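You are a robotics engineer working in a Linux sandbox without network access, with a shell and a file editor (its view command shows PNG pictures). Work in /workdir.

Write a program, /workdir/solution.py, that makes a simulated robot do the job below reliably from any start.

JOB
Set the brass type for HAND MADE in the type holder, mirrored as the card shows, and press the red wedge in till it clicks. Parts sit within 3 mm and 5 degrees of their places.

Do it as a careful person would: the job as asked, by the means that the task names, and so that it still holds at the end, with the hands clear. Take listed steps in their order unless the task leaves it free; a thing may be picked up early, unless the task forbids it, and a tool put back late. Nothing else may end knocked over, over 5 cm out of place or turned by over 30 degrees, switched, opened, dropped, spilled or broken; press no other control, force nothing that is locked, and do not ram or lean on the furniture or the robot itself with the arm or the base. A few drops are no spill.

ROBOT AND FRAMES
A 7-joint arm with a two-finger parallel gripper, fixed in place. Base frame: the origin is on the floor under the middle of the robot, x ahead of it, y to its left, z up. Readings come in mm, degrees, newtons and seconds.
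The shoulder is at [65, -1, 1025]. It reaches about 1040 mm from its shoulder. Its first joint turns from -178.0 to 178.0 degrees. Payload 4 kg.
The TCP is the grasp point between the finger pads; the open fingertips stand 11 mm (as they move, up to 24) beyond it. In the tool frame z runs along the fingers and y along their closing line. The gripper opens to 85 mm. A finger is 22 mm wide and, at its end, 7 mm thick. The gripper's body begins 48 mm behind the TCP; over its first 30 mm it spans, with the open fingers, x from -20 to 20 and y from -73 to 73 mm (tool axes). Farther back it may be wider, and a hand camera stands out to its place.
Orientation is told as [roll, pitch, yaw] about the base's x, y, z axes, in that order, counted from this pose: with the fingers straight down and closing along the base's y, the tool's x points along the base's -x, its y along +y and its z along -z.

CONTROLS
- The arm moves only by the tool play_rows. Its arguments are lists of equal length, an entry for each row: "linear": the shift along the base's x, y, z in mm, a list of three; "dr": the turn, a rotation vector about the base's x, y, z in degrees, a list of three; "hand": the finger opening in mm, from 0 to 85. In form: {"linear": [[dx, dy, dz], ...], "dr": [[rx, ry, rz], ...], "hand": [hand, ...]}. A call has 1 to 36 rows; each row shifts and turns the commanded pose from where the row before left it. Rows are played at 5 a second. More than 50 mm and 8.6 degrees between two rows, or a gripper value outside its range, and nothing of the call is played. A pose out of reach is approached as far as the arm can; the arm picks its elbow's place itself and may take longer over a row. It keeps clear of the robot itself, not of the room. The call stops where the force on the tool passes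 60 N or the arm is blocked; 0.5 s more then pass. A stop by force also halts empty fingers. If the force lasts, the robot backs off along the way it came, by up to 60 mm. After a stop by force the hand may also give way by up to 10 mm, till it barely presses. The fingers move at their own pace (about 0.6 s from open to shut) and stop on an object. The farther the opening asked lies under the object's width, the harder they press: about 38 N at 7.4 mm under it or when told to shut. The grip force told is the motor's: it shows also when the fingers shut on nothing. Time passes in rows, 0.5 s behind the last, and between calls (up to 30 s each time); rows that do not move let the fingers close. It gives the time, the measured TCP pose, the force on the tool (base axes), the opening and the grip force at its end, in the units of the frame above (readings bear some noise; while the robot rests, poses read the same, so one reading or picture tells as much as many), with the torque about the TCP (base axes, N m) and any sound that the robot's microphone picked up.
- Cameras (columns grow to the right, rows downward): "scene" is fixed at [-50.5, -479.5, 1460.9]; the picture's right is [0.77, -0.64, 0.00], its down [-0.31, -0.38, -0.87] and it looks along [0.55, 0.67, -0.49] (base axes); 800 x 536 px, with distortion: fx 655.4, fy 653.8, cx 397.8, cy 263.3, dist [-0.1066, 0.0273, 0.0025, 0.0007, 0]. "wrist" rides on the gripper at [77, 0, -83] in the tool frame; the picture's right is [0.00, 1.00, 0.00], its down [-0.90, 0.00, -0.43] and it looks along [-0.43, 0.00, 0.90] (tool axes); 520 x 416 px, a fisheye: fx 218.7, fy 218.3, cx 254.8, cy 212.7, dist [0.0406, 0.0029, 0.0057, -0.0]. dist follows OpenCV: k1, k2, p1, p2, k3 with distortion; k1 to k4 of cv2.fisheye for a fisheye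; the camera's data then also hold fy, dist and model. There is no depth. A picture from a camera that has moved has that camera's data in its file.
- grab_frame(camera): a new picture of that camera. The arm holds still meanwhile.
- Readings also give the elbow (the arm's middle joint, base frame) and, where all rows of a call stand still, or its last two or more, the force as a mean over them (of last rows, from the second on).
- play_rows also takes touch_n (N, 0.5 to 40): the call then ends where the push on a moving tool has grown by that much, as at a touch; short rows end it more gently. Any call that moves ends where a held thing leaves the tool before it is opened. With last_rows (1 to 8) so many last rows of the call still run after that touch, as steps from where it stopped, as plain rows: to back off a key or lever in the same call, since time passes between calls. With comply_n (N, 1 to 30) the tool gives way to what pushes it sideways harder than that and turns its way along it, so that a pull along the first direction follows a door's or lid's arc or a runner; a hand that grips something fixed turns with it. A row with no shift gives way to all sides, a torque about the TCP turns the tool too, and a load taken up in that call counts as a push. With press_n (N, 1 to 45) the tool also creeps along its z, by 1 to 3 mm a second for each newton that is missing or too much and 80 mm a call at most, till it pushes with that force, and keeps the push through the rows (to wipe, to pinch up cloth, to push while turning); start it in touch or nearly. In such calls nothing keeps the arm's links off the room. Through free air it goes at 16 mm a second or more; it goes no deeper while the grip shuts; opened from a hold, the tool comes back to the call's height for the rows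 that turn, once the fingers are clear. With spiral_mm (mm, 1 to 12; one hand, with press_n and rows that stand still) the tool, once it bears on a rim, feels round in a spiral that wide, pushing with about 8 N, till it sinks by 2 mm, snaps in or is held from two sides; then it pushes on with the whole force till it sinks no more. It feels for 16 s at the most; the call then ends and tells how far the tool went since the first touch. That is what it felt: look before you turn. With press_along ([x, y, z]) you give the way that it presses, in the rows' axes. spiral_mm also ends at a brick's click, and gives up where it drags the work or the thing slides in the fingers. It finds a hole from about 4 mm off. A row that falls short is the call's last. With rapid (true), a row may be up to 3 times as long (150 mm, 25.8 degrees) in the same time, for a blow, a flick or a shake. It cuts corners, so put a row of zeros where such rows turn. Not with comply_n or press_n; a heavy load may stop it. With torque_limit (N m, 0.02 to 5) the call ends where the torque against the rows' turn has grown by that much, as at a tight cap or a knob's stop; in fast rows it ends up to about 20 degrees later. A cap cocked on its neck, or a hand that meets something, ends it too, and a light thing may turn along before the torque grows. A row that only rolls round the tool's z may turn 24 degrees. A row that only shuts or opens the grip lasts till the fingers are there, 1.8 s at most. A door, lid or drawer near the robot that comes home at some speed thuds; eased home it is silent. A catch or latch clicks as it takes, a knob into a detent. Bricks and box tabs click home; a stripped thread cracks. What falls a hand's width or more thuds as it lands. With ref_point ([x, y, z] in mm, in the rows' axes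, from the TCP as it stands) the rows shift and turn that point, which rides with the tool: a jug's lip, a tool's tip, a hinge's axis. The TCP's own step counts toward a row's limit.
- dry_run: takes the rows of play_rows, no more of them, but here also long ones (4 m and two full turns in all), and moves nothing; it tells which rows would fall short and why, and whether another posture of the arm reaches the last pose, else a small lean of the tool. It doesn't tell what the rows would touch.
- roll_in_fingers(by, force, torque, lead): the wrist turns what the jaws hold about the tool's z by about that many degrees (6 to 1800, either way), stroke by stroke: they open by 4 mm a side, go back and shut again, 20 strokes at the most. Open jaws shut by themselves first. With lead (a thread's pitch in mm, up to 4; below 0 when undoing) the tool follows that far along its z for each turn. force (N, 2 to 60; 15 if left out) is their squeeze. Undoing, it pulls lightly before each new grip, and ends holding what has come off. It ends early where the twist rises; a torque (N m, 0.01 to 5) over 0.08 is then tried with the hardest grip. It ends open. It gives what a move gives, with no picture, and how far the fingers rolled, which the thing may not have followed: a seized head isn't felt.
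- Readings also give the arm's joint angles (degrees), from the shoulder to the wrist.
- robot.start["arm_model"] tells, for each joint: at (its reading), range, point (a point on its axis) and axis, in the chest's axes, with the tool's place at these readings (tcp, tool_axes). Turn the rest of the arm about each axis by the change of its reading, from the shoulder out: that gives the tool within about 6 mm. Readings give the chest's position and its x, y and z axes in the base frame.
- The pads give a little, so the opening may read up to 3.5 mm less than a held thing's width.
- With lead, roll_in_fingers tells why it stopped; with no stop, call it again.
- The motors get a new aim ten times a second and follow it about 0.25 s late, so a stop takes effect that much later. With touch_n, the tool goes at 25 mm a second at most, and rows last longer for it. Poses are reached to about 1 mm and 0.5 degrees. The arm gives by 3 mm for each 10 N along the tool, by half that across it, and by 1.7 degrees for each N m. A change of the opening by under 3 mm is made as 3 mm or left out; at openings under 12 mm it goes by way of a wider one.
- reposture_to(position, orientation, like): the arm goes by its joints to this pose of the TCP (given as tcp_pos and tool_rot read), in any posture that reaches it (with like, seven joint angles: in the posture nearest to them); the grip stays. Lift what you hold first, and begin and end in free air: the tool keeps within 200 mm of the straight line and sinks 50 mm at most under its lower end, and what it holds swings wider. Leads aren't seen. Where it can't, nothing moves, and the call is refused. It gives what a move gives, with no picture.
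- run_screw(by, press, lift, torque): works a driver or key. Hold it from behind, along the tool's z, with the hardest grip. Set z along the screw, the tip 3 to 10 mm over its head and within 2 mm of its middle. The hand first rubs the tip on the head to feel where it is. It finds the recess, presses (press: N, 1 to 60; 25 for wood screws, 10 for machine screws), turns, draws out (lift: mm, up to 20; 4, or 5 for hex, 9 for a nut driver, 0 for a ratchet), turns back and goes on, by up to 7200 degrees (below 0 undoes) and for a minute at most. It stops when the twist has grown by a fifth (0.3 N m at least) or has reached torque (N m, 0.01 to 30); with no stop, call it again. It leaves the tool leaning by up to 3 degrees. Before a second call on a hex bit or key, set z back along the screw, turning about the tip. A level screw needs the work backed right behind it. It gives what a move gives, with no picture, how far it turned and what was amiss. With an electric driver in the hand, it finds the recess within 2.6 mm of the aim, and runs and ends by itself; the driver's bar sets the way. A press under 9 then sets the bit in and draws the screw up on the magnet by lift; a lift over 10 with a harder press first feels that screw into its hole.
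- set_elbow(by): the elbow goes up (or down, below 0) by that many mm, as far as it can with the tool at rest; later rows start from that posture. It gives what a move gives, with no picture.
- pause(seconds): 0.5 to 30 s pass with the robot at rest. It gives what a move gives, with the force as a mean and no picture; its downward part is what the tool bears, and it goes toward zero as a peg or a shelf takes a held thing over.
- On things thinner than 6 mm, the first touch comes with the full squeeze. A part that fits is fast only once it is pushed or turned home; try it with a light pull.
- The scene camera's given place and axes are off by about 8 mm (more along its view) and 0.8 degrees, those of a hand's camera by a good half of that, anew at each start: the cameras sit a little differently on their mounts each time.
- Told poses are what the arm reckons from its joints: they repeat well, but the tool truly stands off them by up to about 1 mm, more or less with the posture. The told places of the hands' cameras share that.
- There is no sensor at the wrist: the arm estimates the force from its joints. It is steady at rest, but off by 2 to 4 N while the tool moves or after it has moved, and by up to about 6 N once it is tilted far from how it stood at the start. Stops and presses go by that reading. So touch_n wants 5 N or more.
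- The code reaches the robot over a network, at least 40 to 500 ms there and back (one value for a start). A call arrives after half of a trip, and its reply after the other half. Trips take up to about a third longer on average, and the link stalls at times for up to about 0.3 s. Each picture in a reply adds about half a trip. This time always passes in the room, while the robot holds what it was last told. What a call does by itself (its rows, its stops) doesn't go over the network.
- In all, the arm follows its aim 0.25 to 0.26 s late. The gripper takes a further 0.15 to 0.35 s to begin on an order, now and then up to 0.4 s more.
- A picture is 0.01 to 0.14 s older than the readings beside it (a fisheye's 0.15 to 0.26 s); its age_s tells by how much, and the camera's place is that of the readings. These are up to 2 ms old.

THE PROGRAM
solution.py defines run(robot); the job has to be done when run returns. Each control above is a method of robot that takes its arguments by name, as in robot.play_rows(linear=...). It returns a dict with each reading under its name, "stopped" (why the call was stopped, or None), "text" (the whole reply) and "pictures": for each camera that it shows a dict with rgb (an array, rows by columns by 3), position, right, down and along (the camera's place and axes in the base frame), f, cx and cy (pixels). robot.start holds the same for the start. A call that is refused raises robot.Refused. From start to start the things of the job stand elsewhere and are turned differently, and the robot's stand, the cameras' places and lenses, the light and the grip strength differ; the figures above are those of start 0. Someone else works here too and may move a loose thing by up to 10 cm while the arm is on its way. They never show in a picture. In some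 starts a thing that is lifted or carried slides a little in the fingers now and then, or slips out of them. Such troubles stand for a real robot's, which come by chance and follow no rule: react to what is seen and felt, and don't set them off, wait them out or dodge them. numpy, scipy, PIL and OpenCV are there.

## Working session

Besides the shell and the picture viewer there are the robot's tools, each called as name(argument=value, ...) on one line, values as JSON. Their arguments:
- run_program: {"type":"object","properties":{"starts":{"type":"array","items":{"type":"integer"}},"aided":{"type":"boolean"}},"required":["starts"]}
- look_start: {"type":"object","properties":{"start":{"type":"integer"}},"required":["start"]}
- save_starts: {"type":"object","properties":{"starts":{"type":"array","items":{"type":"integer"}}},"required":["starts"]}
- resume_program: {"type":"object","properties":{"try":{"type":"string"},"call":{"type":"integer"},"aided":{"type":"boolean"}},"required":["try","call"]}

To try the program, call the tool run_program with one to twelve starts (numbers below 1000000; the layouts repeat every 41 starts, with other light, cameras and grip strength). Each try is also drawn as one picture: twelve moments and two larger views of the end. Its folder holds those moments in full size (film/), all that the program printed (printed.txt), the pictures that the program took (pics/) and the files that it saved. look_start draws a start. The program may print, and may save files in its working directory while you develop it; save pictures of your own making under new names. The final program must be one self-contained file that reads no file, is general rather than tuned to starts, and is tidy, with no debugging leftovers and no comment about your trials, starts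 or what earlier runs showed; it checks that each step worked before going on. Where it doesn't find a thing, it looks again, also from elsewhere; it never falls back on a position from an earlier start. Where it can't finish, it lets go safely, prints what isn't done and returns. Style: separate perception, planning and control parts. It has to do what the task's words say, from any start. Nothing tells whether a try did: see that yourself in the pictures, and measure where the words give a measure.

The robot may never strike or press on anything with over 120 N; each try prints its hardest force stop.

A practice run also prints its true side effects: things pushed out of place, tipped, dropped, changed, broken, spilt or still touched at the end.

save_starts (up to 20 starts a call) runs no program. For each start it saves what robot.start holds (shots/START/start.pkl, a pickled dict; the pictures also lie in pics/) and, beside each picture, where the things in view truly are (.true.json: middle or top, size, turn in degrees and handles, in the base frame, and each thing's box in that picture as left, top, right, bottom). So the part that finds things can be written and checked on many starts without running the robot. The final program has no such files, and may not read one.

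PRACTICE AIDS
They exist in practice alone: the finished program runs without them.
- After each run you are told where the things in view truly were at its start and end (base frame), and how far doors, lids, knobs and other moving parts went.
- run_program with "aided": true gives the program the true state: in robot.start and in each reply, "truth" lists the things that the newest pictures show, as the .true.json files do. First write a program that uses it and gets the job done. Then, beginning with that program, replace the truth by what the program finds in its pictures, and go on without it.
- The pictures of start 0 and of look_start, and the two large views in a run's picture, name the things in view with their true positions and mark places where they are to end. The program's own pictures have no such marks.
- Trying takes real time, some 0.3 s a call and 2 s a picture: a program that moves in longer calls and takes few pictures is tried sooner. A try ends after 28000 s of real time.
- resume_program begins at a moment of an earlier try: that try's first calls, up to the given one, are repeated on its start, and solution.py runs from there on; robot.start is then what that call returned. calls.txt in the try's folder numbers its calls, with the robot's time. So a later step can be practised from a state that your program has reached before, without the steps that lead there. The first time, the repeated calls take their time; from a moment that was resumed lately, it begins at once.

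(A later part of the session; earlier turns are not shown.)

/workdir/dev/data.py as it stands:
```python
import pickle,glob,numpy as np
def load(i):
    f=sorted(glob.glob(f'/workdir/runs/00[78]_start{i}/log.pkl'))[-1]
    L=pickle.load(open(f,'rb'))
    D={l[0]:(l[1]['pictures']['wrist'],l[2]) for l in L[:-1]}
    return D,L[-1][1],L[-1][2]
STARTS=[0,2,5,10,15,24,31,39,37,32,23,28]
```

```bash
cd /workdir && cat src/d_scene.py src/e_plan.py src/f_arm.py
```

```text
# ---------------------------------------------------------------- what is known of the scene

@dataclass
class Scene:
    """Where things are: the row of set blocks and the loose parts, wherever they rest."""
    bench: float
    chart: Chart
    tray: Pose
    holder: Pose
    row: list
    loose: list

    def over_tray(self, points):
        """How far points lie inside the tray's outline."""
        return -(np.abs(self.tray.into(points))[..., :2] - [TRAY_LENGTH / 2, TRAY_WIDTH / 2]).max(-1)

    def over_holder(self, point, margin=0.0):
        return bool((np.abs(self.holder.into(point))[:2] < np.array([HOLDER_LENGTH, HOLDER_WIDTH]) / 2 + margin).all())

    def over_slot(self, point):
        return bool((np.abs(self.holder.into(point))[:2] < [SLOT_LENGTH / 2, 4.0]).all())

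    def spot_under(self, point):
        """The point of the bench, tray or holder under a point."""
        if self.over_holder(point):
            return at_height(point, self.holder.p[2] - SLOT_DEPTH * self.over_slot(point))
        return at_height(point, self.bench + TRAY_FLOOR * (self.over_tray(point) > 0))

    def settled(self, part):
        """A part whose height was measured, put on the floor that is about that high, if there is one."""
        floors = self.bench + np.array([0, TRAY_FLOOR, HOLDER_HEIGHT - SLOT_DEPTH, HOLDER_HEIGHT])
        drop = min(floors - part.floor, key=abs)
        return replace(part, pose=part.pose.shifted(drop * UP)) if abs(drop) < 2.5 else part

    def knows(self, point):
        return any(apart(point, part.middle) < 14 for part in self.row + self.loose)

    def row_end(self):
        """Where the set type ends, along the holder."""
        if not self.row:
            return SLOT_LENGTH / 2
        return self.holder.into(self.row[-1].pose.p)[0] - WIDTH[self.row[-1].kind] / 2

    def wanting(self):
        """The kinds of blocks that the text needs and that aren't known, in its order."""
        kinds = list(TEXT)
        for part in self.row + self.loose:
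            if part.kind in kinds:
                kinds.remove(part.kind)
        return kinds

    def forget(self, part):
        self.loose = [other for other in self.loose if other is not part]

    def move_holder(self, holder):
        shift = holder @ self.holder.inverse()
        self.holder, self.row = holder, [replace(part, pose=shift @ part.pose) for part in self.row]

    def may_be_part(self, point):
        """Whether a spot of colour lies on the tray, the holder or the wood near them."""
        if self.over_tray(point) > -12 or self.over_holder(point, 12):
            return True
        line = np.linspace(self.tray.p, self.holder.p, 20)
        ring = point + circle(30, 0)
        return min(apart(point, on) for on in line) < 260 and self.chart.woody(ring, self.tray).mean() > 0.4


# ============================================================================
# Planning
# ============================================================================

def way_through(poses, step, turn_step):
    """Poses at most a step apart, on straight lines through the given ones (without the first)."""
    way = []
    for a, b in zip(poses, poses[1:]):
        yaw, swing = tool_yaw(a), tool_yaw(b) - tool_yaw(a)
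        lean = turn("z", -yaw) @ a.R
        tilt = Rotation.from_matrix(turn("z", -yaw - swing) @ b.R @ lean.T).as_rotvec(degrees=True)
        count = int(np.ceil(max(np.linalg.norm(b.p - a.p) / step, np.hypot(swing, np.linalg.norm(tilt)) / turn_step, 1)))
        for share in np.arange(1, count + 1) / count:
            tilted = Rotation.from_rotvec(share * tilt, degrees=True).as_matrix()
            way.append(Pose(a.p + share * (b.p - a.p), turn("z", yaw + share * swing) @ tilted @ lean))
    return way


def rows_along(way, hand):
    pairs = list(zip(way, way[1:]))
    return {"linear": [(b.p - a.p).tolist() for a, b in pairs],
            "dr": [Rotation.from_matrix(b.R @ a.R.T).as_rotvec(degrees=True).tolist() for a, b in pairs],
            "hand": [float(hand)] * len(pairs)}


def nearest_on(way, pose):
    """The pose on a way that the tool has got to."""
    choices = []
    for a, b in zip(way, way[1:]):
        line = b.p - a.p
        share = np.clip((pose.p - a.p) @ line / (line @ line + 1e-9), 0, 1)
        turned = Rotation.from_matrix(b.R @ a.R.T).as_rotvec() * share
        choices.append(Pose(a.p + share * line, Rotation.from_rotvec(turned).as_matrix() @ a.R))

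    def gap(choice):
        return np.linalg.norm(choice.p - pose.p) + 40 * np.linalg.norm(choice.R - pose.R)

    best = min(choices, key=gap)
    return best if gap(best) < 5 else pose


# ---------------------------------------------------------------- room for the hand

CRUISE = 92.0           # height of the TCP over the bench at which a held part clears the set type
GRIP_HEIGHT = 7.5       # of the fingertips over the foot of a part that goes into the slot
TIP_PITCH = 50.0        # a part is tipped up from this pitch to 90 degrees less


def raised(tool, scene):
    return Pose(at_height(tool.p, max(tool.p[2], scene.bench + CRUISE)), tool.R)


def in_reach(tool):
    return np.linalg.norm(tool.out(WRIST_ON_TOOL) - SHOULDER) < WRIST_REACH and abs(wrist_turn(tool)) < 155


def viewpoint(eye, yaw=None, pitch=0.0):
    """The tool with its camera at a point, leant outward as far as the arm's reach demands."""
    tool = tool_at(eye, azimuth(eye) + 180 if yaw is None else yaw, pitch)
    for lean in range(0, 35, 5):
        R = Rotation.from_rotvec(heading(azimuth(eye) - 90) * lean, degrees=True).as_matrix() @ tool.R
        leant = Pose(eye - R @ CAMERA_ON_TOOL, R)
        if in_reach(leant):
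            break
    return leant


@lru_cache(None)
def hand_points(opening):
    """Points all over the two pads, and over the rest of the hand, in the tool's frame."""
    def block(xs, ys, zs, step):
        axes = [np.linspace(a, b, int(abs(b - a) / step) + 2) for a, b in (xs, ys, zs)]
        points = np.stack(np.meshgrid(*axes), -1).reshape(-1, 3)
        return np.vstack([points, points * [1, -1, 1]])

    inner, tip, half = opening / 2, fingertip(opening), FINGER_WIDTH / 2
    pads = block((-half, half), (inner, inner + 7.5), (tip, tip - 19), 6)
    rest = [block((-14, 14), (inner, inner + 17), (tip - 19, tip - 38), 10),
            block((-20, 20), (inner, inner + 36), (tip - 38, -48), 14),
            block((-38, 38), (0, 45), (-72, -160), 22),
            block((58, 93), (0, 25), (-70, -105), 12),
            block((-35, -55), (0, 25), (-75, -115), 14)]
    return pads, np.vstack(rest)


def room(points, scene, without):
    """The distance of points from the holder and from all parts but one."""
    boxes = [(Pose(part.middle, part.pose.R), [WIDTH[part.kind], DEPTH, part.height])
             for part in scene.row + scene.loose if part is not without]
    below = scene.holder.shifted(-HOLDER_HEIGHT / 2 * UP)
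    boxes.append((below, [HOLDER_LENGTH, HOLDER_WIDTH, HOLDER_HEIGHT]))
    boxes.append((below.shifted(below.R[:, 0] * HANDLE_END / 2), [HANDLE_END, 30.0, 30.0]))
    return np.min([np.linalg.norm(np.maximum(np.abs(pose.into(points)) - np.array(size) / 2, 0), axis=-1)
                   for pose, size in boxes], 0)


def hand_room(tool, scene, without):
    """The open hand's least distance from things; all of it but the pads is to keep 4 mm more."""
    pads, rest = (tool.out(points) for points in hand_points(AJAR))
    return min(room(pads, scene, without).min(), room(rest, scene, without).min() - 4,
               rest[:, 2].min() - scene.bench - TRAY_RIM - 2)


def free_spots(scene, part):
    """Places to put a part down, nearest first: on the tray, or on the wood off its ends."""
    local = grid(span(TRAY_LENGTH / 2 + 70, 13), span(TRAY_WIDTH / 2 - 32, 13)).reshape(-1, 3)
    spots = scene.tray.out(local)
    inside = scene.over_tray(spots)
    on_wood = (inside < -32) & scene.chart.woody(spots[:, None] + circle(22, 0, 8), scene.tray).all(1)
    spots[:, 2] = np.where(on_wood, scene.bench, scene.bench + TRAY_FLOOR)
    spots = spots[(on_wood | (inside > 32)) & (room(spots + 10 * UP, scene, part) > 28)]
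    return sorted((spot for spot in spots if 360 < apart(spot, SHOULDER) < 640), key=lambda spot: apart(spot, part.middle))


# ---------------------------------------------------------------- grasps and moves

@dataclass(frozen=True)
class Move:
    """A part, the tool's pose in the part's frame, and where the part is to rest (None: in the slot)."""
    part: Part
    grasp: Pose
    goal: Pose = None

    @property
    def pick(self):
        return self.part.pose @ self.grasp

    def drop(self, scene):
        return (self.goal or slot_place(scene, self.part.kind)) @ self.grasp

    def way(self, scene):
        drop = self.drop(scene)
        return [raised(self.pick, scene), self.pick, raised(self.pick, scene), raised(drop, scene), drop]


def snug_place(scene, kind):
    """The pose of the next part in the slot, with no gap in the row."""
    before = sum(WIDTH[part.kind] for part in scene.row)
    return scene.holder @ Pose.level([SLOT_LENGTH / 2 - before - WIDTH[kind] / 2, 0, -SLOT_DEPTH], 0)


def slot_place(scene, kind):
    """Where the next part is lowered: a block a little way from the row, the wedge amid what is left."""
    x = (scene.row_end() - SLOT_LENGTH / 2) / 2 if kind == WEDGE else scene.row_end() - WIDTH[kind] / 2 - 3.0
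    return scene.holder @ Pose.level([x, 0, -SLOT_DEPTH], 0)


def pad_outline(tool, length=0.0):
    """The corners of the shut pads' end, and the points that far up their edges."""
    half, tip = FINGER_WIDTH / 2, fingertip(DEPTH)
    return tool.out([[x, 0, z] for x in (-half, half) for z in (tip, tip - length)])


def slot_moves(scene, part):
    """Straight into the slot. The pads take the part across it and stay clear of the row."""
    height = GRIP_HEIGHT + (4.0 if scene.over_slot(part.middle) else 0.0)
    moves = []
    for half_turn in (0, 180) if part.kind in TWO_WAY else (0,):
        turned = replace(part, pose=part.pose @ Pose.level(np.zeros(3), half_turn))
        for yaw in (0, 180):
            for pitch in (0, -6, 6, -12, 12):
                tool = tool_at(np.zeros(3), yaw, pitch)
                pads = pad_outline(tool, BODY_HEIGHT - height)
                grasp = tool.shifted([WIDTH[part.kind] / 2 - 1.0 - pads[:, 0].max(), 0, height - pads[:, 2].min()])
                moves.append((abs(pitch) * 30 + abs(wrist_turn(turned.pose @ grasp) - 60), Move(turned, grasp)))
    for _, move in sorted(moves, key=lambda pair: pair[0]):
        if all(map(in_reach, move.way(scene))) and hand_room(move.pick, scene, part) > 0.8:
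            yield move


def rising_sides(part):
    """The level directions of which one has to come to the top to bring a fallen part nearer to standing."""
    if part.pose.R[2, 2] > -0.5:
        return [bearing(part.pose.R[:, 2])]
    return [part.pose.yaw, part.pose.yaw + 180]


def lean_headings(scene, spot):
    """Where the hand may lean at a spot: away from the holder and its card, and not toward the machines."""
    side = 1 if wrap(azimuth(spot) - azimuth(scene.holder.p)) > 0 else -1
    return [azimuth(spot) + side * angle for angle in (112, 97, 127)]


def tip_moves(scene, part, spots):
    """A quarter turn about the line between the pads, which stands a lying part up."""
    for side in rising_sides(part):
        if abs(wrap(side - lean_headings(scene, part.middle)[0])) > 24:
            continue
        foot = Pose.level(at_height(part.middle, part.floor), side)
        foot = foot.shifted(foot.R[:, 0] * foot.into(part.corners)[:, 0].min())
        tool = tool_at(np.zeros(3), 0, TIP_PITCH)
        pads = pad_outline(tool)
        pick = foot @ tool.shifted([pads[:, 0].max() - pads[:, 0].min() + 2.2, 0, 1.5] - pads[pads[:, 2].argmin()])
        if hand_room(pick, scene, part) < 2.0:
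            continue
        for spot in spots:
            for lean in lean_headings(scene, spot):
                R = turn("z", lean + 180) @ turn("y", -90) @ turn("z", -side) @ part.pose.R
                goal = replace(part, pose=Pose(spot, R)).moved_to(spot)
                move = Move(part, part.pose.inverse() @ pick, goal.pose)
                if all(map(in_reach, move.way(scene))) and hand_room(move.drop(scene), scene, part) > 2.0:
                    yield move


def top_grasps(scene, part):
    """Deep grasps from above, in the part's frame; the least tilted and least crowded first."""
    level = [k for k in range(3) if abs(part.pose.R[2, k]) < 0.7 and (k < 2 or part.kind != WEDGE)]
    middle = part.pose.out([0, 0, (TAPER_TOP + FOOT_TOP) / 2]) if part.kind == WEDGE else part.middle
    floor = max(part.floor, scene.holder.p[2]) if scene.over_holder(middle) else part.floor
    found = []
    for k in level:
        for yaw in bearing(part.pose.R[:, k]) + np.array([90, -90]):
            for pitch in (0, -10, 10, -20, 20, -30, 30):
                tool = tool_at(np.zeros(3), yaw, pitch)
                pads = pad_outline(tool)
                tool = tool.shifted(at_height(middle - pads.mean(0), floor + 2.0 - pads[:, 2].min()))
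                if in_reach(raised(tool, scene)):
                    gap = hand_room(tool, scene, part)
                    found.append((abs(pitch) + 5 * (k == 2) + 20 * max(3 - gap, 0), gap, part.pose.inverse() @ tool))
    return [grasp for _, gap, grasp in sorted(found, key=lambda entry: entry[0]) if gap > 0]


def shift_moves(scene, part):
    """To a free spot, turned so that the part can go on from there."""
    grasps = top_grasps(scene, part)[:6]
    for spot in free_spots(scene, part):
        if part.upright:
            turns = [0, scene.holder.yaw - part.pose.yaw]
        else:
            turns = [lean - side for lean in lean_headings(scene, spot)[:2] for side in rising_sides(part)]
        for degrees in turns:
            there = replace(part, pose=Pose(spot, turn("z", degrees) @ part.pose.R)).moved_to(spot)
            after = replace(scene, loose=[there if other is part else other for other in scene.loose])
            if not next(slot_moves(after, there) if part.upright else tip_moves(after, there, [spot]), None):
                continue
            for grasp in grasps:
                move = Move(part, grasp, there.pose)
                if all(map(in_reach, move.way(scene))) and hand_room(move.drop(scene), scene, part) > 5.0:
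                    yield move
                    break


def moves_for(scene, kind):
    """Moves that bring a part of a kind nearer to the slot, with the part they take; the most direct first."""
    parts = sorted((part for part in scene.loose if part.kind == kind),
                   key=lambda part: (not scene.over_holder(part.middle), apart(part.middle, SHOULDER)))
    for part in parts:
        if part.upright:
            yield from ((part, move) for move in slot_moves(scene, part))
        else:
            yield from ((part, move) for move in tip_moves(scene, part, free_spots(scene, part)))
        yield from ((part, move) for move in shift_moves(scene, part))


def holder_viewpoint(scene, tool):
    """The tool near a pose over the slot, shifted so that its camera sees the holder's nearer end."""
    tool = raised(tool, scene)
    ahead = np.sign(np.cross(tool.R[:, 1], UP) @ scene.holder.R[:, 0])
    x, _, height = scene.holder.into(tool.out(CAMERA_ON_TOOL))
    pitch = np.degrees(np.arcsin(tool.R[2, 0]))
    inside = np.clip(ahead * x + HOLDER_LENGTH / 2, 12, height * np.tan(np.radians(26 + pitch)) - 12)
    return tool.shifted(scene.holder.R[:, 0] * (ahead * (inside - HOLDER_LENGTH / 2) - x))


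# ============================================================================
# Control
# ============================================================================

class Trouble(Exception):
    """A step did not work out."""


class Arm:
    """Straight moves, guarded moves and pictures, on top of the robot's calls."""
    ROWS, ROW_TURN = 36, 8.0

    def __init__(self, robot):
        self.robot = robot
        self.mount = IDENTITY
        self.clicks = 0
        self.note(robot.start)
        self.aim, self.hand = self.pose, OPEN

    def note(self, reply):
        rotation = Rotation.from_euler("xyz", reply["tool_rot"], degrees=True).as_matrix()
        self.pose = Pose(np.array(reply["tcp_pos"], float), rotation @ TOOL_DOWN)
        self.opening = float(reply["grip_width"])
        self.force = np.array(reply.get("mean force", reply["ft_force"]), float)
        heard = reply.get("text", "").partition("heard")[2]
        self.clicks += "snap" in heard or "click" in heard

    @property
    def holding(self):
        return self.hand == SHUT and self.opening > 6.0

    def play(self, poses, **options):
        """One row for each pose. Returns why the robot stopped, or None."""
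        for first in range(0, len(poses), self.ROWS):
            way = [self.aim] + poses[first:first + self.ROWS]
            try:
                reply = self.robot.play_rows(**rows_along(way, self.hand), **options)
            except self.robot.Refused as refusal:
                raise Trouble(f"a move was refused: {refusal}") from None
            self.note(reply)
            self.aim = way[-1]
            if "out of reach" in reply["text"]:
                self.aim = self.pose
                raise Trouble("a pose was out of reach")
            if reply["stopped"]:
                self.aim = nearest_on(way, self.pose) if "touch_n" in options else self.pose
                return reply["stopped"]
        return None

    def go(self, *targets, hand=None):
        """Through free air."""
        self.hand = self.hand if hand is None else hand
        step = 26.0 if self.holding else 40.0
        stopped = self.play(way_through([self.aim, *targets], step, self.ROW_TURN) + [targets[-1]])
        if stopped:
            raise Trouble(f"the arm {stopped}")
        self.aim = self.aim.shifted((self.pose.p - self.aim.p) / 2)

    def feel(self, target, force=9.0, step=4.0):
        """Toward a target, stopping at a touch. Returns how far above it the tool ends."""
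        self.play(way_through([self.aim, target], step, 2.0), touch_n=force)
        return self.pose.p[2] - target.p[2]

    def push(self, by):
        """A short, slow move against something; the arm's own give makes the force."""
        target = self.aim.shifted(by)
        return self.play(way_through([self.aim, target], 2.0, 2.0) + [target] * 2)

    def grip(self, opening):
        """Opens or shuts the fingers, without leaning on anything."""
        self.hand = opening
        at_ease = self.aim if np.linalg.norm(self.pose.p - self.aim.p) < 1.5 else Pose(self.pose.p, self.aim.R)
        self.play([at_ease] * 3)

    def can_follow(self, poses):
        way = way_through([self.aim, *poses], 200.0, 40.0)[:self.ROWS]
        try:
            return "fall short" not in self.robot.dry_run(**rows_along([self.aim] + way, self.hand))["text"]
        except self.robot.Refused:
            return False

    def look(self):
        picture = self.robot.grab_frame(camera="wrist")["pictures"]["wrist"]
        return View(picture, self.pose, self.opening, self.mount)
```

```bash
cd /workdir && cat src/g_job.py dev/spy.py dev/wrap.py dev/lib.py dev/show.py
```

```text
# ============================================================================
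# The job
# ============================================================================

class Typesetter:
    MOST_SETBACKS, MOST_MOVES = 14, 60
    GOOD_FIT, FAIR_FIT = 0.7, 0.5

    def __init__(self, robot):
        self.arm = Arm(robot)
        self.bench = self.scene = None
        self.taken_from = None          # the tool's pose when it took what it holds
        self.depth_readings = []        # the grip's readings across blocks
        self.moves, self.locked = 0, False

    def run(self):
        for setbacks in range(self.MOST_SETBACKS):
            try:
                survey = self.survey(setbacks)
                if self.bench is None:
                    self.calibrate(survey)
                self.take_stock(survey)
                while len(self.scene.row) < len(TEXT):
                    self.advance(TEXT[len(self.scene.row)])
                while not self.wedge_in_slot():
                    self.advance(WEDGE)
                self.press_wedge()
                self.check_result()
                print("The type is set and the wedge has clicked in.")
                break
            except Trouble as trouble:
                print(f"Setback: {trouble}.")
                self.let_go()
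        else:
            done = TEXT[:len(self.scene.row)] if self.scene else ""
            print(f"Not finished: of '{TEXT}', '{done}' is set; the wedge is {'' if self.locked else 'not '}locked.")
        self.withdraw()

    # ------------------------------------------------------------ getting about

    def travel(self, tool, hand=None):
        """Up to the cruising height, across, and down to a pose."""
        way = [self.arm.aim, tool]
        if self.bench is not None:
            way = [Pose(at_height(pose.p, max(pose.p[2], self.bench + CRUISE)), pose.R) for pose in way]
        if way[0].p[2] > self.arm.aim.p[2] + 5 and hand is not None and hand != self.arm.hand:
            self.arm.go(way[0])
        self.arm.go(*way, tool, hand=hand)

    def look_from(self, point, height=175.0, yaw=None):
        """A picture from a height over the bench."""
        self.travel(viewpoint(at_height(point, self.bench + height), yaw), AJAR)
        return self.arm.look()

    def let_go(self):
        """Puts back what the hand holds and opens it."""
        try:
            if self.arm.holding:
                self.travel(self.taken_from.shifted(25 * UP))
                self.arm.feel(self.taken_from.shifted(-6 * UP), 7.0, 2.0)
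        except Trouble as trouble:
            print(f"While putting a part back, {trouble}.")
        self.arm.grip(AJAR)

    def withdraw(self):
        try:
            if self.bench is not None:
                self.travel(viewpoint(at_height(self.arm.aim.p, self.bench + 290)))
        except Trouble as trouble:
            print(f"While withdrawing, {trouble}.")

    # ------------------------------------------------------------ finding things

    def survey(self, attempt):
        """Pictures of the whole work place; each attempt takes them from other places."""
        radius, offset = 530 + (0, 50, -50)[attempt % 3], (0, 9)[attempt % 2]
        views = []
        for angle in np.array([78, 51, 24, -3]) + offset:
            self.travel(viewpoint(at_height(SHOULDER + radius * heading(angle), SHOULDER[2] + 190), 225, 15), OPEN)
            views.append(self.arm.look())
        return views

    def find_tray(self, survey, bench):
        """Of the pale rectangles of the tray's size, the one with most brass on it."""
        spots = [spot for view in survey for spot in colour_spots(view, bench + 20, brass)]

        def brass_on(tray):
            return sum((np.abs(tray.into(spot))[:2] < [TRAY_LENGTH / 2, TRAY_WIDTH / 2]).all() for spot in spots)

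        trays = [tray for tray in Chart(survey, bench + TRAY_FLOOR).plates(TRAY_LENGTH, TRAY_WIDTH) if brass_on(tray)]
        if not trays:
            raise Trouble("the tray wasn't found")
        return trays[0]

    def find_holder(self, chart):
        for guess in chart.plates(HOLDER_LENGTH, HOLDER_WIDTH):
            if 250 < apart(guess.p, SHOULDER) < 750:
                guess = Pose(at_height(guess.p, self.bench + HOLDER_HEIGHT), chart.toward_handle(guess).R)
                holder = fit_holder(self.look_from(guess.p, 215), guess, 14.0)
                if holder:
                    return holder
        raise Trouble("the holder wasn't found")

    def calibrate(self, survey):
        """Finds how the camera sits on the hand, from the letters on the tray, and the bench's height."""
        rough = bench_height(survey)
        tray = self.find_tray(survey, rough)
        views = []
        for side, height in ((120, 225), (60, 185), (0, 225), (-60, 185), (-120, 185)):
            yaw = azimuth(tray.p) + 180 + side
            self.arm.go(viewpoint(at_height(tray.p + 15 * heading(yaw), rough + height), yaw), hand=OPEN)
            views.append(self.arm.look())
        sightings = letter_sightings(views, tray)
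        if len(sightings) < 20:
            raise Trouble("too few letters were read on the tray")
        mount, face_z, errors = calibrate_mount(views, sightings, tray.p[2] + FACE_HEIGHT)
        if np.percentile(errors, 75) > 0.7:
            raise Trouble("the pictures of the tray don't agree")
        self.arm.mount, self.bench = mount, face_z - FACE_HEIGHT - TRAY_FLOOR
        try:
            for view in survey:
                view.seat(mount)
            rise = self.touch_holder(self.find_holder(Chart(survey, self.bench + 25)))
        except Trouble:
            self.travel(viewpoint(at_height(self.arm.aim.p, self.bench + 290)))
            self.bench = None
            raise
        self.arm.mount = mount.shifted(views[0].told.R.T @ views[0].tool.R[:, 2] * -rise)
        self.bench += rise

    def touch_holder(self, holder):
        """By how much the holder's top is felt higher than it was seen."""
        tools = [holder @ tool_at([0, 0, fingertip(AJAR)], yaw) for yaw in (0, 180)]
        tool = min(tools, key=lambda tool: abs(wrist_turn(tool)))
        self.travel(tool.shifted(25 * UP), AJAR)
        self.arm.feel(tool.shifted(-14 * UP), 8.0, 2.0)
        before = self.arm.pose.p[2]
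        self.arm.push(-4 * UP)
        rise = self.arm.pose.p[2] - tool.p[2]
        if before - self.arm.pose.p[2] > 2.5 or abs(rise) > 12:
            raise Trouble("the holder wasn't felt where it was seen")
        return rise

    def take_stock(self, survey):
        """Finds the tray, the holder, the row in it and all loose parts afresh."""
        for view in survey:
            view.seat(self.arm.mount)
        chart = Chart(survey, self.bench + 20)
        self.scene = scene = Scene(self.bench, chart, self.find_tray(survey, self.bench), self.find_holder(chart), [], [])
        on_holder = self.read_holder()
        on_tray = [self.look_from(scene.tray.out([x, 0, 0])) for x in (-55, 55)]
        doubtful = []
        for view in on_tray:
            for spot in colour_spots(view, self.bench + 20, brass, 38.0):
                if scene.over_tray(spot) > 5 and not scene.knows(spot):
                    block = read_block(on_tray, scene.spot_under(spot))
                    if block.score > self.GOOD_FIT and (block.kind != BLANK or block.score > 0.85):
                        scene.loose.append(block)
                    else:
                        doubtful.append(spot)
        doubtful += [spot for view in on_holder for spot in colour_spots(view, scene.holder.p[2] + 8, brass, 40.0)
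                     if scene.over_holder(spot, 5)]
        doubtful += [spot for view in survey for spot in colour_spots(view, self.bench + 12, brass, 42.0)
                     if scene.over_tray(spot) < 15 and not scene.over_holder(spot, 15)]
        knobs = [spot for view in on_holder for spot in colour_spots(view, scene.holder.p[2] + 15, red, 40.0)
                 if scene.over_holder(spot, 5)]
        knobs += [spot for view in survey for spot in colour_spots(view, self.bench + 10, red, 42.0)]
        self.look_into(doubtful, lambda: (scene.wanting() or [BLANK])[0], 6)
        self.look_into(knobs, lambda: None if any(part.kind == WEDGE for part in scene.loose) else WEDGE, 4)

    def read_holder(self):
        """Reads the row in the slot; returns the pictures."""
        scene = self.scene
        views = [self.look_from(scene.holder.out([x, 0, 0])) for x in (40, -40)]
        for view in views:
            holder = fit_holder(view, scene.holder)
            if holder is None:
                raise Trouble("the holder isn't where it was")
            scene.holder = holder
        scene.row = read_row(views, scene.holder)
        return views

    def look_into(self, spots, wanted, most):
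        """Inspects spots that no known part explains, for the kind that wanted() names."""
        visited = []
        for spot in spots:
            new = not self.scene.knows(spot) and all(apart(spot, other) > 25 for other in visited)
            if new and wanted() and len(visited) < most and self.scene.may_be_part(spot):
                visited.append(spot)
                self.inspect(spot, wanted())

    def inspect(self, point, kind):
        """Looks at a place from three sides and notes the part there, if there is one."""
        scene = self.scene
        views = [self.look_from(point + 55 * heading(azimuth(point) + side), yaw=azimuth(point) + 180) for side in (0, 120, 240)]
        spot = scene.spot_under(point)
        part = read_wedge(views, spot) if kind == WEDGE else read_stray_block(views, spot, kind)
        part = refine(views, scene.settled(refine(views, part, rise=True)))
        if part.score < self.FAIR_FIT or scene.knows(part.middle) or not -3 < part.floor - self.bench < 55:
            return None
        scene.loose.append(part)
        return part

    # ------------------------------------------------------------ handling parts

    def advance(self, kind):
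        """Makes one move that brings a part of a kind to the slot or nearer to it."""
        self.moves += 1
        name = {BLANK: "blank", WEDGE: "wedge"}.get(kind, f"letter {kind}")
        if not any(part.kind == kind for part in self.scene.loose):
            raise Trouble(f"no {name} was found")
        options = islice(moves_for(self.scene, kind), 8 if self.moves <= self.MOST_MOVES else 0)
        part, move = next(((part, move) for part, move in options if self.arm.can_follow(move.way(self.scene))), (None, None))
        if move is None:
            raise Trouble(f"there is no way to take the {name}")
        move = self.pick(move, name)
        self.scene.forget(part)
        if move.goal:
            self.put_down(move, name)
        elif kind == WEDGE and self.arm.opening < np.median(self.depth_readings or [DEPTH]) - 0.55:
            self.arm.grip(AJAR)
            self.scene.loose.append(replace(move.part, pose=move.part.pose @ Pose.level(np.zeros(3), 90)))
        else:
            self.set_in_slot(move, name)

    def pick(self, move, name):
        """Checks that the part is still there, and grips it. Returns the move as it was gripped."""
        self.travel(move.pick.shifted(40 * UP), AJAR)
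        view = self.arm.look()
        part = refine([view], move.part)
        if part.kind == WEDGE and part.upright:
            part = replace(part, pose=Pose(part.pose.p, move.part.pose.R))
        if part.score < self.FAIR_FIT or apart(part.middle, move.part.middle) > 4.0:
            raise Trouble(f"the {name} isn't where it was")
        if any(15 < apart(spot, part.middle) < 40 and not self.scene.knows(spot)
               for spot in colour_spots(view, part.floor + 15, brass)):
            raise Trouble(f"something has come to lie beside the {name}")
        move = replace(move, part=part)
        self.arm.go(move.pick.shifted(28 * UP))
        short = self.arm.feel(move.pick)
        if short > 6.0:
            raise Trouble(f"the fingers met something on their way to the {name}")
        self.arm.grip(SHUT)
        self.taken_from = self.arm.aim
        across = np.ptp(part.corners @ move.pick.R[:, 1])
        if not self.arm.holding or (move.goal is None and abs(self.arm.opening - across) > 1.6):
            raise Trouble(f"the {name} wasn't gripped as planned")
        if move.goal is None and part.kind != WEDGE:
            self.depth_readings.append(self.arm.opening)
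        return replace(move, grasp=part.pose.inverse() @ move.pick.shifted(short * UP))

    def put_down(self, move, name):
        """Sets the held part down by touch, and looks how it rests."""
        tool = move.drop(self.scene)
        self.travel(tool.shifted(20 * UP))
        short = self.arm.feel(tool.shifted(-9 * UP), 7.0, 2.0)
        if not 2.0 < short < 22.0 or not self.arm.holding:
            raise Trouble(f"the {name} couldn't be put down")
        self.arm.grip(AJAR)
        expected = replace(move.part, pose=move.goal)
        part = self.inspect(expected.middle, move.part.kind)
        if part is None:
            raise Trouble(f"the {name} isn't where it was put")
        if part.kind == WEDGE and part.upright and expected.upright:
            self.scene.loose[-1] = replace(part, pose=Pose(part.pose.p, move.goal.R))

    def set_in_slot(self, move, name):
        """Lowers the held part into the slot, slides it up to the row and checks it there."""
        scene, kind = self.scene, move.part.kind
        self.travel(holder_viewpoint(scene, move.drop(scene)))
        holder = fit_holder(self.arm.look(), scene.holder)
        if holder is None:
            raise Trouble("the holder isn't where it was")
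        scene.move_holder(holder)
        spare = max(SLOT_DEPTH + 1.0 - pad_outline(move.grasp)[:, 2].min(), 0.0)
        for offset in ([0, 0, 0], [-1.2, 0, 0], [0, 1.2, 0], [0, -1.2, 0]):
            tool = move.drop(scene).shifted(holder.R @ offset + spare * UP)
            self.arm.go(raised(self.arm.aim, scene), raised(tool, scene))
            if self.arm.feel(tool, 11.0, 3.0) < 5.0:
                break
        else:
            raise Trouble(f"the {name} doesn't go into the slot")
        if not self.arm.holding:
            raise Trouble(f"the {name} slipped out over the slot")
        place = snug_place(scene, kind)
        if kind != WEDGE:
            way = place.into(self.arm.aim.p)[0] - move.grasp.p[0]
            self.arm.push(holder.R[:, 0] * (2.0 - way) + (self.arm.pose.p[2] - self.arm.aim.p[2]) * UP)
        self.arm.grip(AJAR)
        view = self.look_from(place.p, yaw=tool_yaw(tool))
        found = part_in_slot(view, place, kind)
        if found is None:
            raise Trouble(f"the {name} doesn't sit in its place")
        (scene.loose if kind == WEDGE else scene.row).append(found)

    def wedge_in_slot(self):
        place = snug_place(self.scene, WEDGE)
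        return next((part for part in self.scene.loose if part.kind == WEDGE and part.upright
                     and apart(part.pose.p, place.p) < 4.0 and part.floor < place.p[2] + 6.0), None)

    def press_wedge(self):
        """Presses on the knob with the shut fingers, harder and harder, until the catch is heard."""
        if self.locked:
            return
        top = at_height(self.wedge_in_slot().pose.p, self.scene.holder.p[2] - SLOT_DEPTH + KNOB_TOP + fingertip(SHUT))
        tool = min((tool_at(top, self.scene.holder.yaw + yaw) for yaw in (0, 180)), key=lambda tool: abs(wrist_turn(tool) - 60))
        self.travel(tool.shifted(15 * UP), SHUT)
        clicks, rest = self.arm.clicks, self.arm.force[2]
        if self.arm.feel(tool.shifted(-8 * UP), 7.0, 2.0) < 5.0:
            raise Trouble("the wedge wasn't felt under the fingers")
        while self.arm.clicks == clicks and self.arm.force[2] - rest < 50 and self.arm.aim.p[2] > top[2] - 45:
            if self.arm.push(-3 * UP):
                break
        self.locked = self.arm.clicks > clicks or self.arm.pose.p[2] < top[2] + 0.3
        self.arm.go(tool.shifted(15 * UP))
        if not self.locked:
            raise Trouble("the wedge didn't click")

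    def check_result(self):
        views = self.read_holder()
        if len(self.scene.row) < len(TEXT) or not part_in_slot(views[-1], snug_place(self.scene, WEDGE), WEDGE):
            raise Trouble("the last look doesn't show the finished row")


def run(robot):
    Typesetter(robot).run()


import pickle, sys as _sys
LOG=[]
class Spy:
    def __init__(s,r):
        s.r=r; s.start=r.start; s.Refused=r.Refused; s.last=r.start; s.now=None; s.up(r.start); s.tag=''; s.n=0; s.f=open('trace.txt','w')
    def up(s,x):
        if 'truth' in x: s.now=x['truth']
    def __getattr__(s,n):
        def f(**k):
            fr=_sys._getframe(1); who=[]
            while fr and len(who)<5 and fr.f_code.co_name!='run': who.append(fr.f_code.co_name); fr=fr.f_back
            x=getattr(s.r,n)(**k); s.up(x); s.n+=1
            if n=='grab_frame':
                LOG.append((f'c{s.n} '+(s.tag or '<'.join(who[1:3])),x['pictures']['wrist'],s.last,x.get('truth')))
                s.f.write(f'{s.n} picture {len(LOG)-1} {"<".join(who)}\n')
            else:
                if 'tcp_pos' in x: s.last=x
                o={a:b for a,b in k.items() if a not in('linear','dr','hand')}
                if 'linear' in k: o=f"n{len(k['linear'])} d{np.sum(k['linear'],0).round(1)} r{np.sum(k['dr'],0).round(0)} h{k['hand'][-1]:.0f} {o}"
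                t='; '.join(l for l in x['text'].split('\n') if not l.startswith(('chest','elbow','truth','joints allow')))
                s.f.write(f'{s.n} {n} {"<".join(who[1:])} {o} | {t}\n')
            s.f.flush()
            return x
        return f


_T=Typesetter
def _truth(sp,p,kind=None):
    c=[t for t in (sp.now or []) if 'centre' in t and 'size' in t and (kind is None or kind in t['name'])]
    return min(c,key=lambda t:apart(t['centre'],p)) if c else None
def run(robot):
    import traceback
    sp=Spy(robot); job=Typesetter(sp); g=globals(); D=sp.f
    def dbg(*a): D.write('# '+' '.join(str(x) for x in a)+'\n'); D.flush()
    def fmt(p): return 'None' if p is None else f"{p.kind!r} {p.middle.round(1)} z{p.pose.R[:,2].round(1)} yaw{p.pose.yaw:.1f} fl{p.floor:.1f} s{p.score:.2f}"
    def hook(name,show,obj=None):
        f=getattr(obj,name) if obj else g[name]
        def w(*a,**k):
            r=f(*a,**k); dbg(name,show(r,*a,**k)); return r
        setattr(obj,name,w) if obj else g.__setitem__(name,w)
    hook('bench_height',lambda r,*a:round(r,1))
    hook('calibrate_mount',lambda r,*a:(r[0].p.round(2),Rotation.from_matrix(r[0].R).as_rotvec(degrees=True).round(2),round(r[1],2),len(r[2]),np.percentile(r[2],[50,75,100]).round(2)))
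    hook('fit_holder',lambda r,v,h,*a:None if r is None else (r.p.round(2),round(r.yaw,2),'moved',h.into(r.p).round(2)))
    hook('part_in_slot',lambda r,v,p,k:(k,None if r is None else (p.into(r.pose.p).round(1),round(r.score,2))))
    hook('touch_holder',lambda r,*a:(round(r,2),round(job.bench+r,2)),job)
    hook('inspect',lambda r,p,k:(p.round(),k,fmt(r)),job)
    hook('take_stock',lambda r,*a:(len(job.scene.row),'; '.join(fmt(p) for p in job.scene.loose)),job)
    hook('pick',lambda r,m,n:(fmt(r.part),'d',(r.part.middle-m.part.middle).round(1),'slot' if r.goal is None else r.goal.p.round(),'pitch',round(np.degrees(np.arcsin(r.pick.R[2,0]))),'w',job.arm.opening),job)
    hook('feel',lambda r,*a:round(r,1),job.arm)
    import builtins
    def pr(*a): builtins.print(f'[c{sp.n}]',*a); dbg('PRINT',*a)
    g['print']=pr
    try:
        job.run()
    finally:
        pickle.dump((LOG,job.arm.mount.p,job.arm.mount.R,job.bench),open('log.pkl','wb'))
import sys; sys.path.insert(0,'/workdir/dev')
import glob
exec(''.join(open(f).read() for f in sorted(glob.glob('/workdir/src/*.py'))))
from data import *; from mont import mont
def toolpose(r): return Pose(np.array(r['tcp_pos'],float),Rotation.from_euler('xyz',r['tool_rot'],degrees=True).as_matrix()@TOOL_DOWN)
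def mk(d,mount=IDENTITY): return View(d[0],toolpose(d[1]),d[1]['grip_width'],mount)
def tname(t): return t['name'].split()[1].upper() if 'letter' in t['name'] else ' '
from lib import *
import pickle
L=pickle.load(open(f'/workdir/runs/{sys.argv[1]}/log.pkl','rb'))
print([(k,l[0]) for k,l in enumerate(L)])
ks=[int(a) for a in sys.argv[2].split(',')]
crop=len(sys.argv)>3
ims=[]
for k in ks:
    im=L[k][1]['rgb']; g=110/np.median(im[:208]); im=np.clip(im*max(g,1),0,255).astype(np.uint8)
    im=cv2.resize(im[150:360,150:360],None,fx=2.4,fy=2.4,interpolation=cv2.INTER_CUBIC) if crop else im.copy()
    cv2.putText(im,f'{k} {L[k][0]}',(5,15),0,0.5,(0,255,255)); ims.append(im)
mont(ims,3,'/workdir/pics/m.png')
```

```bash
cd /workdir && ls runs/014_start0 | head -30; head -90 runs/014_start0/trace.txt | cut -c1-260
```

```text
calls.txt
film
film.png
log.pkl
pics
printed.txt
solution.py
trace.txt
1 play_rows go<travel<survey n20 d[  1.4 128.7 -36.9] r[  11.    5. -135.] h85 {} | clock: 4.6; tcp_pos: [133.0, 481.7, 1114.2]; tool_rot: [-0.1, 14.9, -135.0]; ft_force: [-1.8, -0.4, -0.3]; mean force: [-1.74, -0.32, -0.34]; moment: [0.34, -0.32, -0.04]; grip
2 picture 0 look<survey
3 play_rows go<travel<survey n10 d[ 223.2 -106.9    0.3] r[-0.  0.  0.] h85 {} | clock: 7.7; tcp_pos: [356.8, 374.1, 1114.2]; tool_rot: [-0.2, 14.8, -135.0]; ft_force: [-0.8, -0.1, 0.5]; mean force: [-0.53, -0.23, 0.61]; moment: [-0.01, -0.26, 0.04]; grip_widt
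4 picture 1 look<survey
5 play_rows go<travel<survey n10 d[ 150.3 -196.1    0.3] r[0. 0. 0.] h85 {} | clock: 10.7; tcp_pos: [506.8, 178.3, 1114.7]; tool_rot: [-0.2, 14.8, -135.0]; ft_force: [-1.3, 0.1, 0.0]; mean force: [-1.59, -0.25, 0.16]; moment: [0.1, -0.23, -0.05]; grip_width: 8
6 picture 2 look<survey
7 play_rows go<travel<survey n10 d[ 4.510e+01 -2.434e+02  1.000e-01] r[ 0. -0. -0.] h85 {} | clock: 13.8; tcp_pos: [551.2, -65.0, 1114.4]; tool_rot: [-0.2, 14.8, -135.0]; ft_force: [-1.6, 0.1, -0.4]; mean force: [-1.67, -0.65, -0.16]; moment: [0.29, -0.38, -0.
8 picture 3 look<survey
# bench_height 886.3
9 play_rows go<calibrate n16 d[-24.5 379.4 -86.3] r[-12.  -3. 117.] h85 {} | clock: 21.1; tcp_pos: [528.0, 314.5, 1026.6]; tool_rot: [-0.1, 0.0, -17.8]; ft_force: [-2.2, -0.2, 0.1]; moment: [0.13, -0.47, 0.02]; grip_width: 85.3; grip_force: 0.0; joint angles: 
10 picture 4 look<calibrate
11 play_rows go<calibrate n9 d[-68.7 -61.7 -39.1] r[  0.   0. -60.] h85 {} | clock: 23.9; tcp_pos: [459.2, 252.6, 988.1]; tool_rot: [0.2, 0.2, -78.1]; ft_force: [-2.8, -0.2, -0.2]; moment: [0.18, -0.55, 0.02]; grip_width: 85.3; grip_force: 0.2; joint angles: [
12 picture 5 look<calibrate
13 play_rows go<calibrate n9 d[-87.7  28.3  40.1] r[  0.   0. -60.] h85 {} | clock: 26.7; tcp_pos: [370.8, 280.8, 1028.9]; tool_rot: [0.0, 0.0, -137.9]; ft_force: [-1.9, 0.0, -1.3]; moment: [0.18, -0.46, 0.02]; grip_width: 85.3; grip_force: 0.0; joint angles: 
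14 picture 6 look<calibrate
15 play_rows go<calibrate n9 d[-19.   90.1 -40.3] r[  0.   0. -60.] h85 {} | clock: 29.5; tcp_pos: [351.9, 371.0, 988.1]; tool_rot: [0.2, 0.0, 161.9]; ft_force: [-1.7, -1.2, 0.3]; moment: [0.34, -0.17, 0.04]; grip_width: 85.3; grip_force: 0.2; joint angles: [8
16 picture 7 look<calibrate
17 play_rows go<calibrate n9 d[68.3 61.6  0.1] r[  0.   0. -60.] h85 {} | clock: 32.3; tcp_pos: [420.2, 432.6, 988.0]; tool_rot: [0.1, 0.1, 102.0]; ft_force: [-1.5, 1.4, 0.1]; moment: [-0.17, -0.24, 0.05]; grip_width: 85.3; grip_force: 0.0; joint angles: [76.8
18 picture 8 look<calibrate
# calibrate_mount (array([1.08, 1.45, 0.69]), array([  0.19,   6.61, -13.63]), np.float64(912.61), 51, array([0.2 , 0.3 , 0.72]))
19 play_rows go<travel<look_from<find_holder n15 d[ -72.7 -459.6   28.5] r[ 0.  0. 73.] h32 {} | clock: 44.8; tcp_pos: [346.0, -26.8, 1016.3]; tool_rot: [0.0, -0.3, 174.6]; ft_force: [-1.8, 0.5, 0.3]; mean force: [-1.84, 0.04, 0.44]; moment: [0.19, -0.23, 0.06
20 picture 9 look<look_from<find_holder<calibrate
# fit_holder None
21 play_rows go<travel<look_from<find_holder n9 d[ 45.  197.5   0.2] r[ 0.  0. 33.] h32 {} | clock: 47.6; tcp_pos: [390.9, 171.1, 1017.0]; tool_rot: [0.0, -0.1, -152.8]; ft_force: [-2.2, -0.7, 0.9]; mean force: [-1.78, -0.17, 1.05]; moment: [0.11, -0.54, -0.08
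22 picture 10 look<look_from<find_holder<calibrate
# fit_holder None
23 play_rows go<travel<look_from<find_holder n9 d[ 2.230e+01 -2.088e+02 -2.000e-01] r[  0.   0. -33.] h32 {} | clock: 50.5; tcp_pos: [413.2, -38.3, 1017.4]; tool_rot: [-0.3, 0.0, 174.0]; ft_force: [-1.4, 0.4, 0.4]; mean force: [-1.37, -0.16, 0.34]; moment: [0.
24 picture 11 look<look_from<find_holder<calibrate
# fit_holder None
25 play_rows go<travel<look_from<find_holder n10 d[-137.7  200.6   -0.4] r[ 0.  0. 43.] h32 {} | clock: 53.5; tcp_pos: [275.4, 162.4, 1016.2]; tool_rot: [0.0, 0.0, -143.2]; ft_force: [-1.8, 0.4, 0.0]; mean force: [-2.22, 0.98, 0.25]; moment: [0.05, -0.25, -0.0
26 picture 12 look<look_from<find_holder<calibrate
# fit_holder None
27 play_rows go<travel<calibrate n6 d[-61.5 -46.3  75.2] r[0. 0. 0.] h32 {} | clock: 55.8; tcp_pos: [214.9, 116.2, 1091.6]; tool_rot: [-0.1, 0.0, -143.3]; ft_force: [-0.3, 0.1, 0.4]; mean force: [-1.22, -0.33, 0.97]; moment: [0.01, -0.14, 0.11]; grip_width: 32
# PRINT Setback: the holder wasn't found.
28 play_rows grip<let_go n3 d[0. 0. 0.] r[0. 0. 0.] h32 {} | clock: 57.2; tcp_pos: [214.9, 116.3, 1091.5]; tool_rot: [-0.1, 0.0, -143.3]; ft_force: [-0.3, 0.1, 0.4]; mean force: [-0.31, 0.13, 0.36]; moment: [0.01, -0.15, 0.12]; grip_width: 32.5; grip_force: 0.
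29 play_rows go<travel<survey n15 d[-161.5  425.7   23.3] r[ 10. -11.   8.] h85 {} | clock: 61.5; tcp_pos: [51.9, 542.2, 1114.3]; tool_rot: [0.2, 15.2, -134.8]; ft_force: [-0.1, 0.1, 0.4]; mean force: [-0.27, 0.71, 0.51]; moment: [0.08, -0.02, 0.12]; grip_widt
30 picture 13 look<survey
31 play_rows go<travel<survey n10 d[260.2 -77.1   0.3] r[-0.  0.  0.] h85 {} | clock: 64.5; tcp_pos: [313.2, 465.5, 1114.4]; tool_rot: [0.0, 15.0, -134.9]; ft_force: [-1.3, 0.5, -0.9]; mean force: [-0.81, 0.23, -0.73]; moment: [0.09, -0.2, 0.08]; grip_width: 8
32 picture 14 look<survey
33 play_rows go<travel<survey n10 d[ 196.1 -186.7    0.2] r[-0.  0.  0.] h85 {} | clock: 67.6; tcp_pos: [509.3, 278.7, 1114.4]; tool_rot: [0.0, 15.0, -134.8]; ft_force: [-1.6, 0.2, -0.7]; mean force: [-1.18, -0.01, -0.57]; moment: [0.13, -0.26, -0.09]; grip_wi
34 picture 15 look<survey
35 play_rows go<travel<survey n10 d[ 9.030e+01 -2.554e+02  2.000e-01] r[ 0. -0. -0.] h85 {} | clock: 70.6; tcp_pos: [599.0, 22.8, 1114.5]; tool_rot: [-0.1, 15.0, -134.9]; ft_force: [-1.1, 0.3, 0.7]; mean force: [-1.19, -0.16, 0.52]; moment: [0.07, -0.11, 0.05]
36 picture 16 look<survey
# bench_height 903.0
# PRINT Setback: the tray wasn't found.
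37 play_rows grip<let_go n3 d[0. 0. 0.] r[0. 0. 0.] h32 {} | clock: 76.1; tcp_pos: [599.0, 22.8, 1114.4]; tool_rot: [0.0, 15.0, -134.9]; ft_force: [-1.1, 0.4, 0.6]; mean force: [-1.15, 0.34, 0.63]; moment: [0.06, -0.12, 0.05]; grip_width: 31.7; grip_force: 0.1
38 play_rows go<travel<survey n19 d[-4.768e+02  4.091e+02  2.000e-01] r[0. 0. 0.] h85 {} | clock: 81.4; tcp_pos: [122.1, 433.0, 1114.5]; tool_rot: [0.0, 15.1, -134.9]; ft_force: [-1.7, 0.8, -0.4]; mean force: [-2.0, 1.21, -0.3]; moment: [0.04, -0.29, -0.01]; g
39 picture 17 look<survey
40 play_rows go<travel<survey n9 d[ 2.024e+02 -9.690e+01  2.000e-01] r[0. 0. 0.] h85 {} | clock: 84.2; tcp_pos: [324.5, 335.2, 1114.7]; tool_rot: [0.0, 15.1, -134.9]; ft_force: [-1.8, 0.9, 0.2]; mean force: [-1.31, 0.56, 0.16]; moment: [-0.03, -0.33, -0.12]; g
41 picture 18 look<survey
42 play_rows go<travel<survey n9 d[ 1.365e+02 -1.776e+02  1.000e-01] r[-0.  0.  0.] h85 {} | clock: 87.0; tcp_pos: [461.4, 157.5, 1114.7]; tool_rot: [0.0, 15.0, -134.9]; ft_force: [-1.6, 1.7, 0.7]; mean force: [-1.28, 1.3, 0.77]; moment: [-0.13, -0.22, -0.04];
43 picture 19 look<survey
44 play_rows go<travel<survey n9 d[ 4.070e+01 -2.202e+02  1.000e-01] r[-0.  0.  0.] h85 {} | clock: 89.8; tcp_pos: [501.9, -62.8, 1114.1]; tool_rot: [-0.1, 15.0, -134.9]; ft_force: [-2.5, 0.9, 0.1]; mean force: [-2.22, 0.39, 0.31]; moment: [0.0, -0.51, -0.07];
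45 picture 20 look<survey
# bench_height 870.1
46 play_rows go<calibrate n16 d[  -8.8  307.3 -102.4] r[-12.  -3. 114.] h85 {} | clock: 97.5; tcp_pos: [493.3, 245.2, 1012.3]; tool_rot: [-0.1, -0.1, -21.5]; ft_force: [-3.2, -0.1, 0.3]; moment: [0.17, -0.53, 0.02]; grip_width: 85.3; grip_force: 0.1; joint ang
47 picture 21 look<calibrate
48 play_rows go<calibrate n9 d[-71.9 -57.8 -40.1] r[  0.   0. -60.] h85 {} | clock: 100.3; tcp_pos: [421.5, 187.9, 972.4]; tool_rot: [0.0, 0.1, -81.4]; ft_force: [-0.5, 0.9, 0.2]; moment: [-0.01, -0.07, 0.09]; grip_width: 85.3; grip_force: 0.0; joint angles: [
49 picture 22 look<calibrate
50 play_rows go<calibrate n9 d[-85.8  33.1  39.8] r[  0.   0. -60.] h85 {} | clock: 103.1; tcp_pos: [335.3, 220.1, 1012.2]; tool_rot: [0.0, 0.1, -141.2]; ft_force: [-0.4, 0.8, -0.3]; moment: [-0.11, -0.26, 0.04]; grip_width: 85.3; grip_force: 0.1; joint angles
51 picture 23 look<calibrate
52 play_rows go<calibrate n9 d[-13.7  91.2 -40.1] r[  0.   0. -60.] h85 {} | clock: 106.0; tcp_pos: [321.7, 311.6, 972.4]; tool_rot: [0.2, 0.0, 158.7]; ft_force: [-1.8, 1.1, 0.0]; moment: [-0.05, -0.26, 0.06]; grip_width: 85.3; grip_force: 0.0; joint angles: [
53 picture 24 look<calibrate
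54 play_rows go<calibrate n9 d[71.8 57.5 -0.2] r[  0.   0. -60.] h85 {} | clock: 108.8; tcp_pos: [393.8, 369.8, 972.1]; tool_rot: [0.0, 0.1, 98.7]; ft_force: [-1.8, 0.6, -0.1]; moment: [-0.08, -0.41, 0.05]; grip_width: 85.3; grip_force: 0.0; joint angles: [59.
55 picture 25 look<calibrate
# calibrate_mount (array([-2.2 ,  0.98,  0.47]), array([ 0.07,  1.62, -3.2 ]), np.float64(912.43), 32, array([0.17, 0.24, 0.52]))
56 play_rows go<travel<look_from<find_holder n14 d[ -56.1 -356.3   44.3] r[ 0.  0. 84.] h32 {} | clock: 118.5; tcp_pos: [337.4, 13.2, 1016.1]; tool_rot: [0.1, 0.2, -177.1]; ft_force: [-1.3, -0.4, -0.1]; mean force: [-1.53, -0.38, 0.42]; moment: [0.13, -0.15, -
57 picture 26 look<look_from<find_holder<calibrate
# fit_holder (array([411.19,  27.12, 920.43]), -75.67, 'moved', array([-10.77,  -1.07,   0.  ]))
58 play_rows go<travel<touch_holder<w n13 d[ 73.7  13.9 -47.7] r[  0.   0. -78.] h32 {} | clock: 122.1; tcp_pos: [411.6, 27.1, 968.7]; tool_rot: [0.2, 0.1, 104.4]; ft_force: [-1.4, 0.5, 0.3]; moment: [0.03, -0.23, 0.06]; grip_width: 32.8; grip_force: 0.1; join
59 play_rows feel<w<touch_holder<w n20 d[ -0.2   0.  -39.1] r[0. 0. 0.] h32 {'touch_n': 8.0} | clock: 125.9; tcp_pos: [412.5, 27.0, 944.3]; tool_rot: [0.0, 0.0, 104.4]; ft_force: [-2.4, 0.2, 1.4]; moment: [0.16, -0.38, 0.01]; grip_width: 32.5; grip_force: 0.1;
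# feel 14.7
60 play_rows push<touch_holder<w<calibrate n4 d[ 0.  0. -4.] r[0. 0. 0.] h32 {} | clock: 127.4; tcp_pos: [412.8, 27.0, 944.3]; tool_rot: [0.0, 0.0, 104.4]; ft_force: [-3.5, 0.7, 9.2]; mean force: [-3.53, 0.55, 9.2]; moment: [-0.03, -0.25, 0.05]; grip_width: 32
# touch_holder (np.float64(0.73), np.float64(885.16))
61 play_rows go<travel<look_from<find_holder n13 d[-76.8 -14.1  76.9] r[ 0.  0. 78.] h32 {} | clock: 132.5; tcp_pos: [335.3, 12.7, 1017.3]; tool_rot: [0.0, 0.0, -177.4]; ft_force: [-1.3, 0.7, 0.2]; mean force: [-1.36, 0.66, 0.21]; moment: [0.11, -0.14, 0.02]; 
62 picture 27 look<look_from<find_holder<take_stock<w
# fit_holder (array([410.78,  27.06, 921.16]), -75.69, 'moved', array([-10.27,   1.61,   0.  ]))
63 play_rows go<travel<look_from<read_holder n5 d[  8.8 -22.1 -40.1] r[ 0.  0. -5.] h32 {} | clock: 134.6; tcp_pos: [343.4, -9.5, 977.7]; tool_rot: [0.0, -0.1, 178.2]; ft_force: [-1.0, 0.7, 0.5]; mean force: [-1.08, 0.32, 0.19]; moment: [-0.1, -0.29, 0.0]; gri
64 picture 28 look<look_from<read_holder<take_stock<w
65 play_rows go<travel<look_from<read_holder n5 d[-18.3  60.6  -0.3] r[ 0.  0. 13.] h32 {} | clock: 136.5; tcp_pos: [325.0, 51.7, 976.9]; tool_rot: [0.1, -0.1, -168.9]; ft_force: [-1.7, 0.7, 0.5]; mean force: [-1.73, 1.41, 0.54]; moment: [-0.01, -0.34, -0.02];
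66 picture 29 look<look_from<read_holder<take_stock<w
# fit_holder (array([409.01,  26.43, 921.16]), -75.68, 'moved', array([ 0.17, -1.87,  0.  ]))
# fit_holder (array([414.  ,  28.14, 921.16]), -75.68, 'moved', array([-0.42,  5.25,  0.  ]))
# part_in_slot ('H', None)
67 play_rows go<travel<look_from<take_stock n8 d[5.730e+01 1.883e+02 1.000e-01] r[ 0.  0. 26.] h32 {} | clock: 139.4; tcp_pos: [382.6, 240.1, 976.7]; tool_rot: [-0.3, 0.1, -143.4]; ft_force: [-1.7, 0.5, 1.2]; mean force: [-1.81, 0.96, 1.28]; moment: [0.12, -0.
68 picture 30 look<look_from<take_stock<w
69 play_rows go<travel<look_from<take_stock n6 d[  2.7 100.    0.2] r[ 0.  0. 10.] h32 {} | clock: 141.7; tcp_pos: [385.6, 340.3, 977.0]; tool_rot: [0.2, 0.0, -133.6]; ft_force: [-1.8, 0.5, 0.8]; mean force: [-1.64, 1.09, 0.86]; moment: [-0.01, -0.31, -0.07]; 
70 picture 31 look<look_from<take_stock<w
71 play_rows go<travel<look_from<inspect n6 d[81.8  9.9  0.1] r[ 0.  0. -6.] h32 {} | clock: 148.6; tcp_pos: [467.7, 349.9, 977.2]; tool_rot: [-0.2, 0.0, -139.2]; ft_force: [-1.3, 0.0, 0.2]; mean force: [-1.18, 0.36, 0.44]; moment: [0.02, -0.21, 0.07]; grip_wi
72 picture 32 look<look_from<inspect<w<look_into
```

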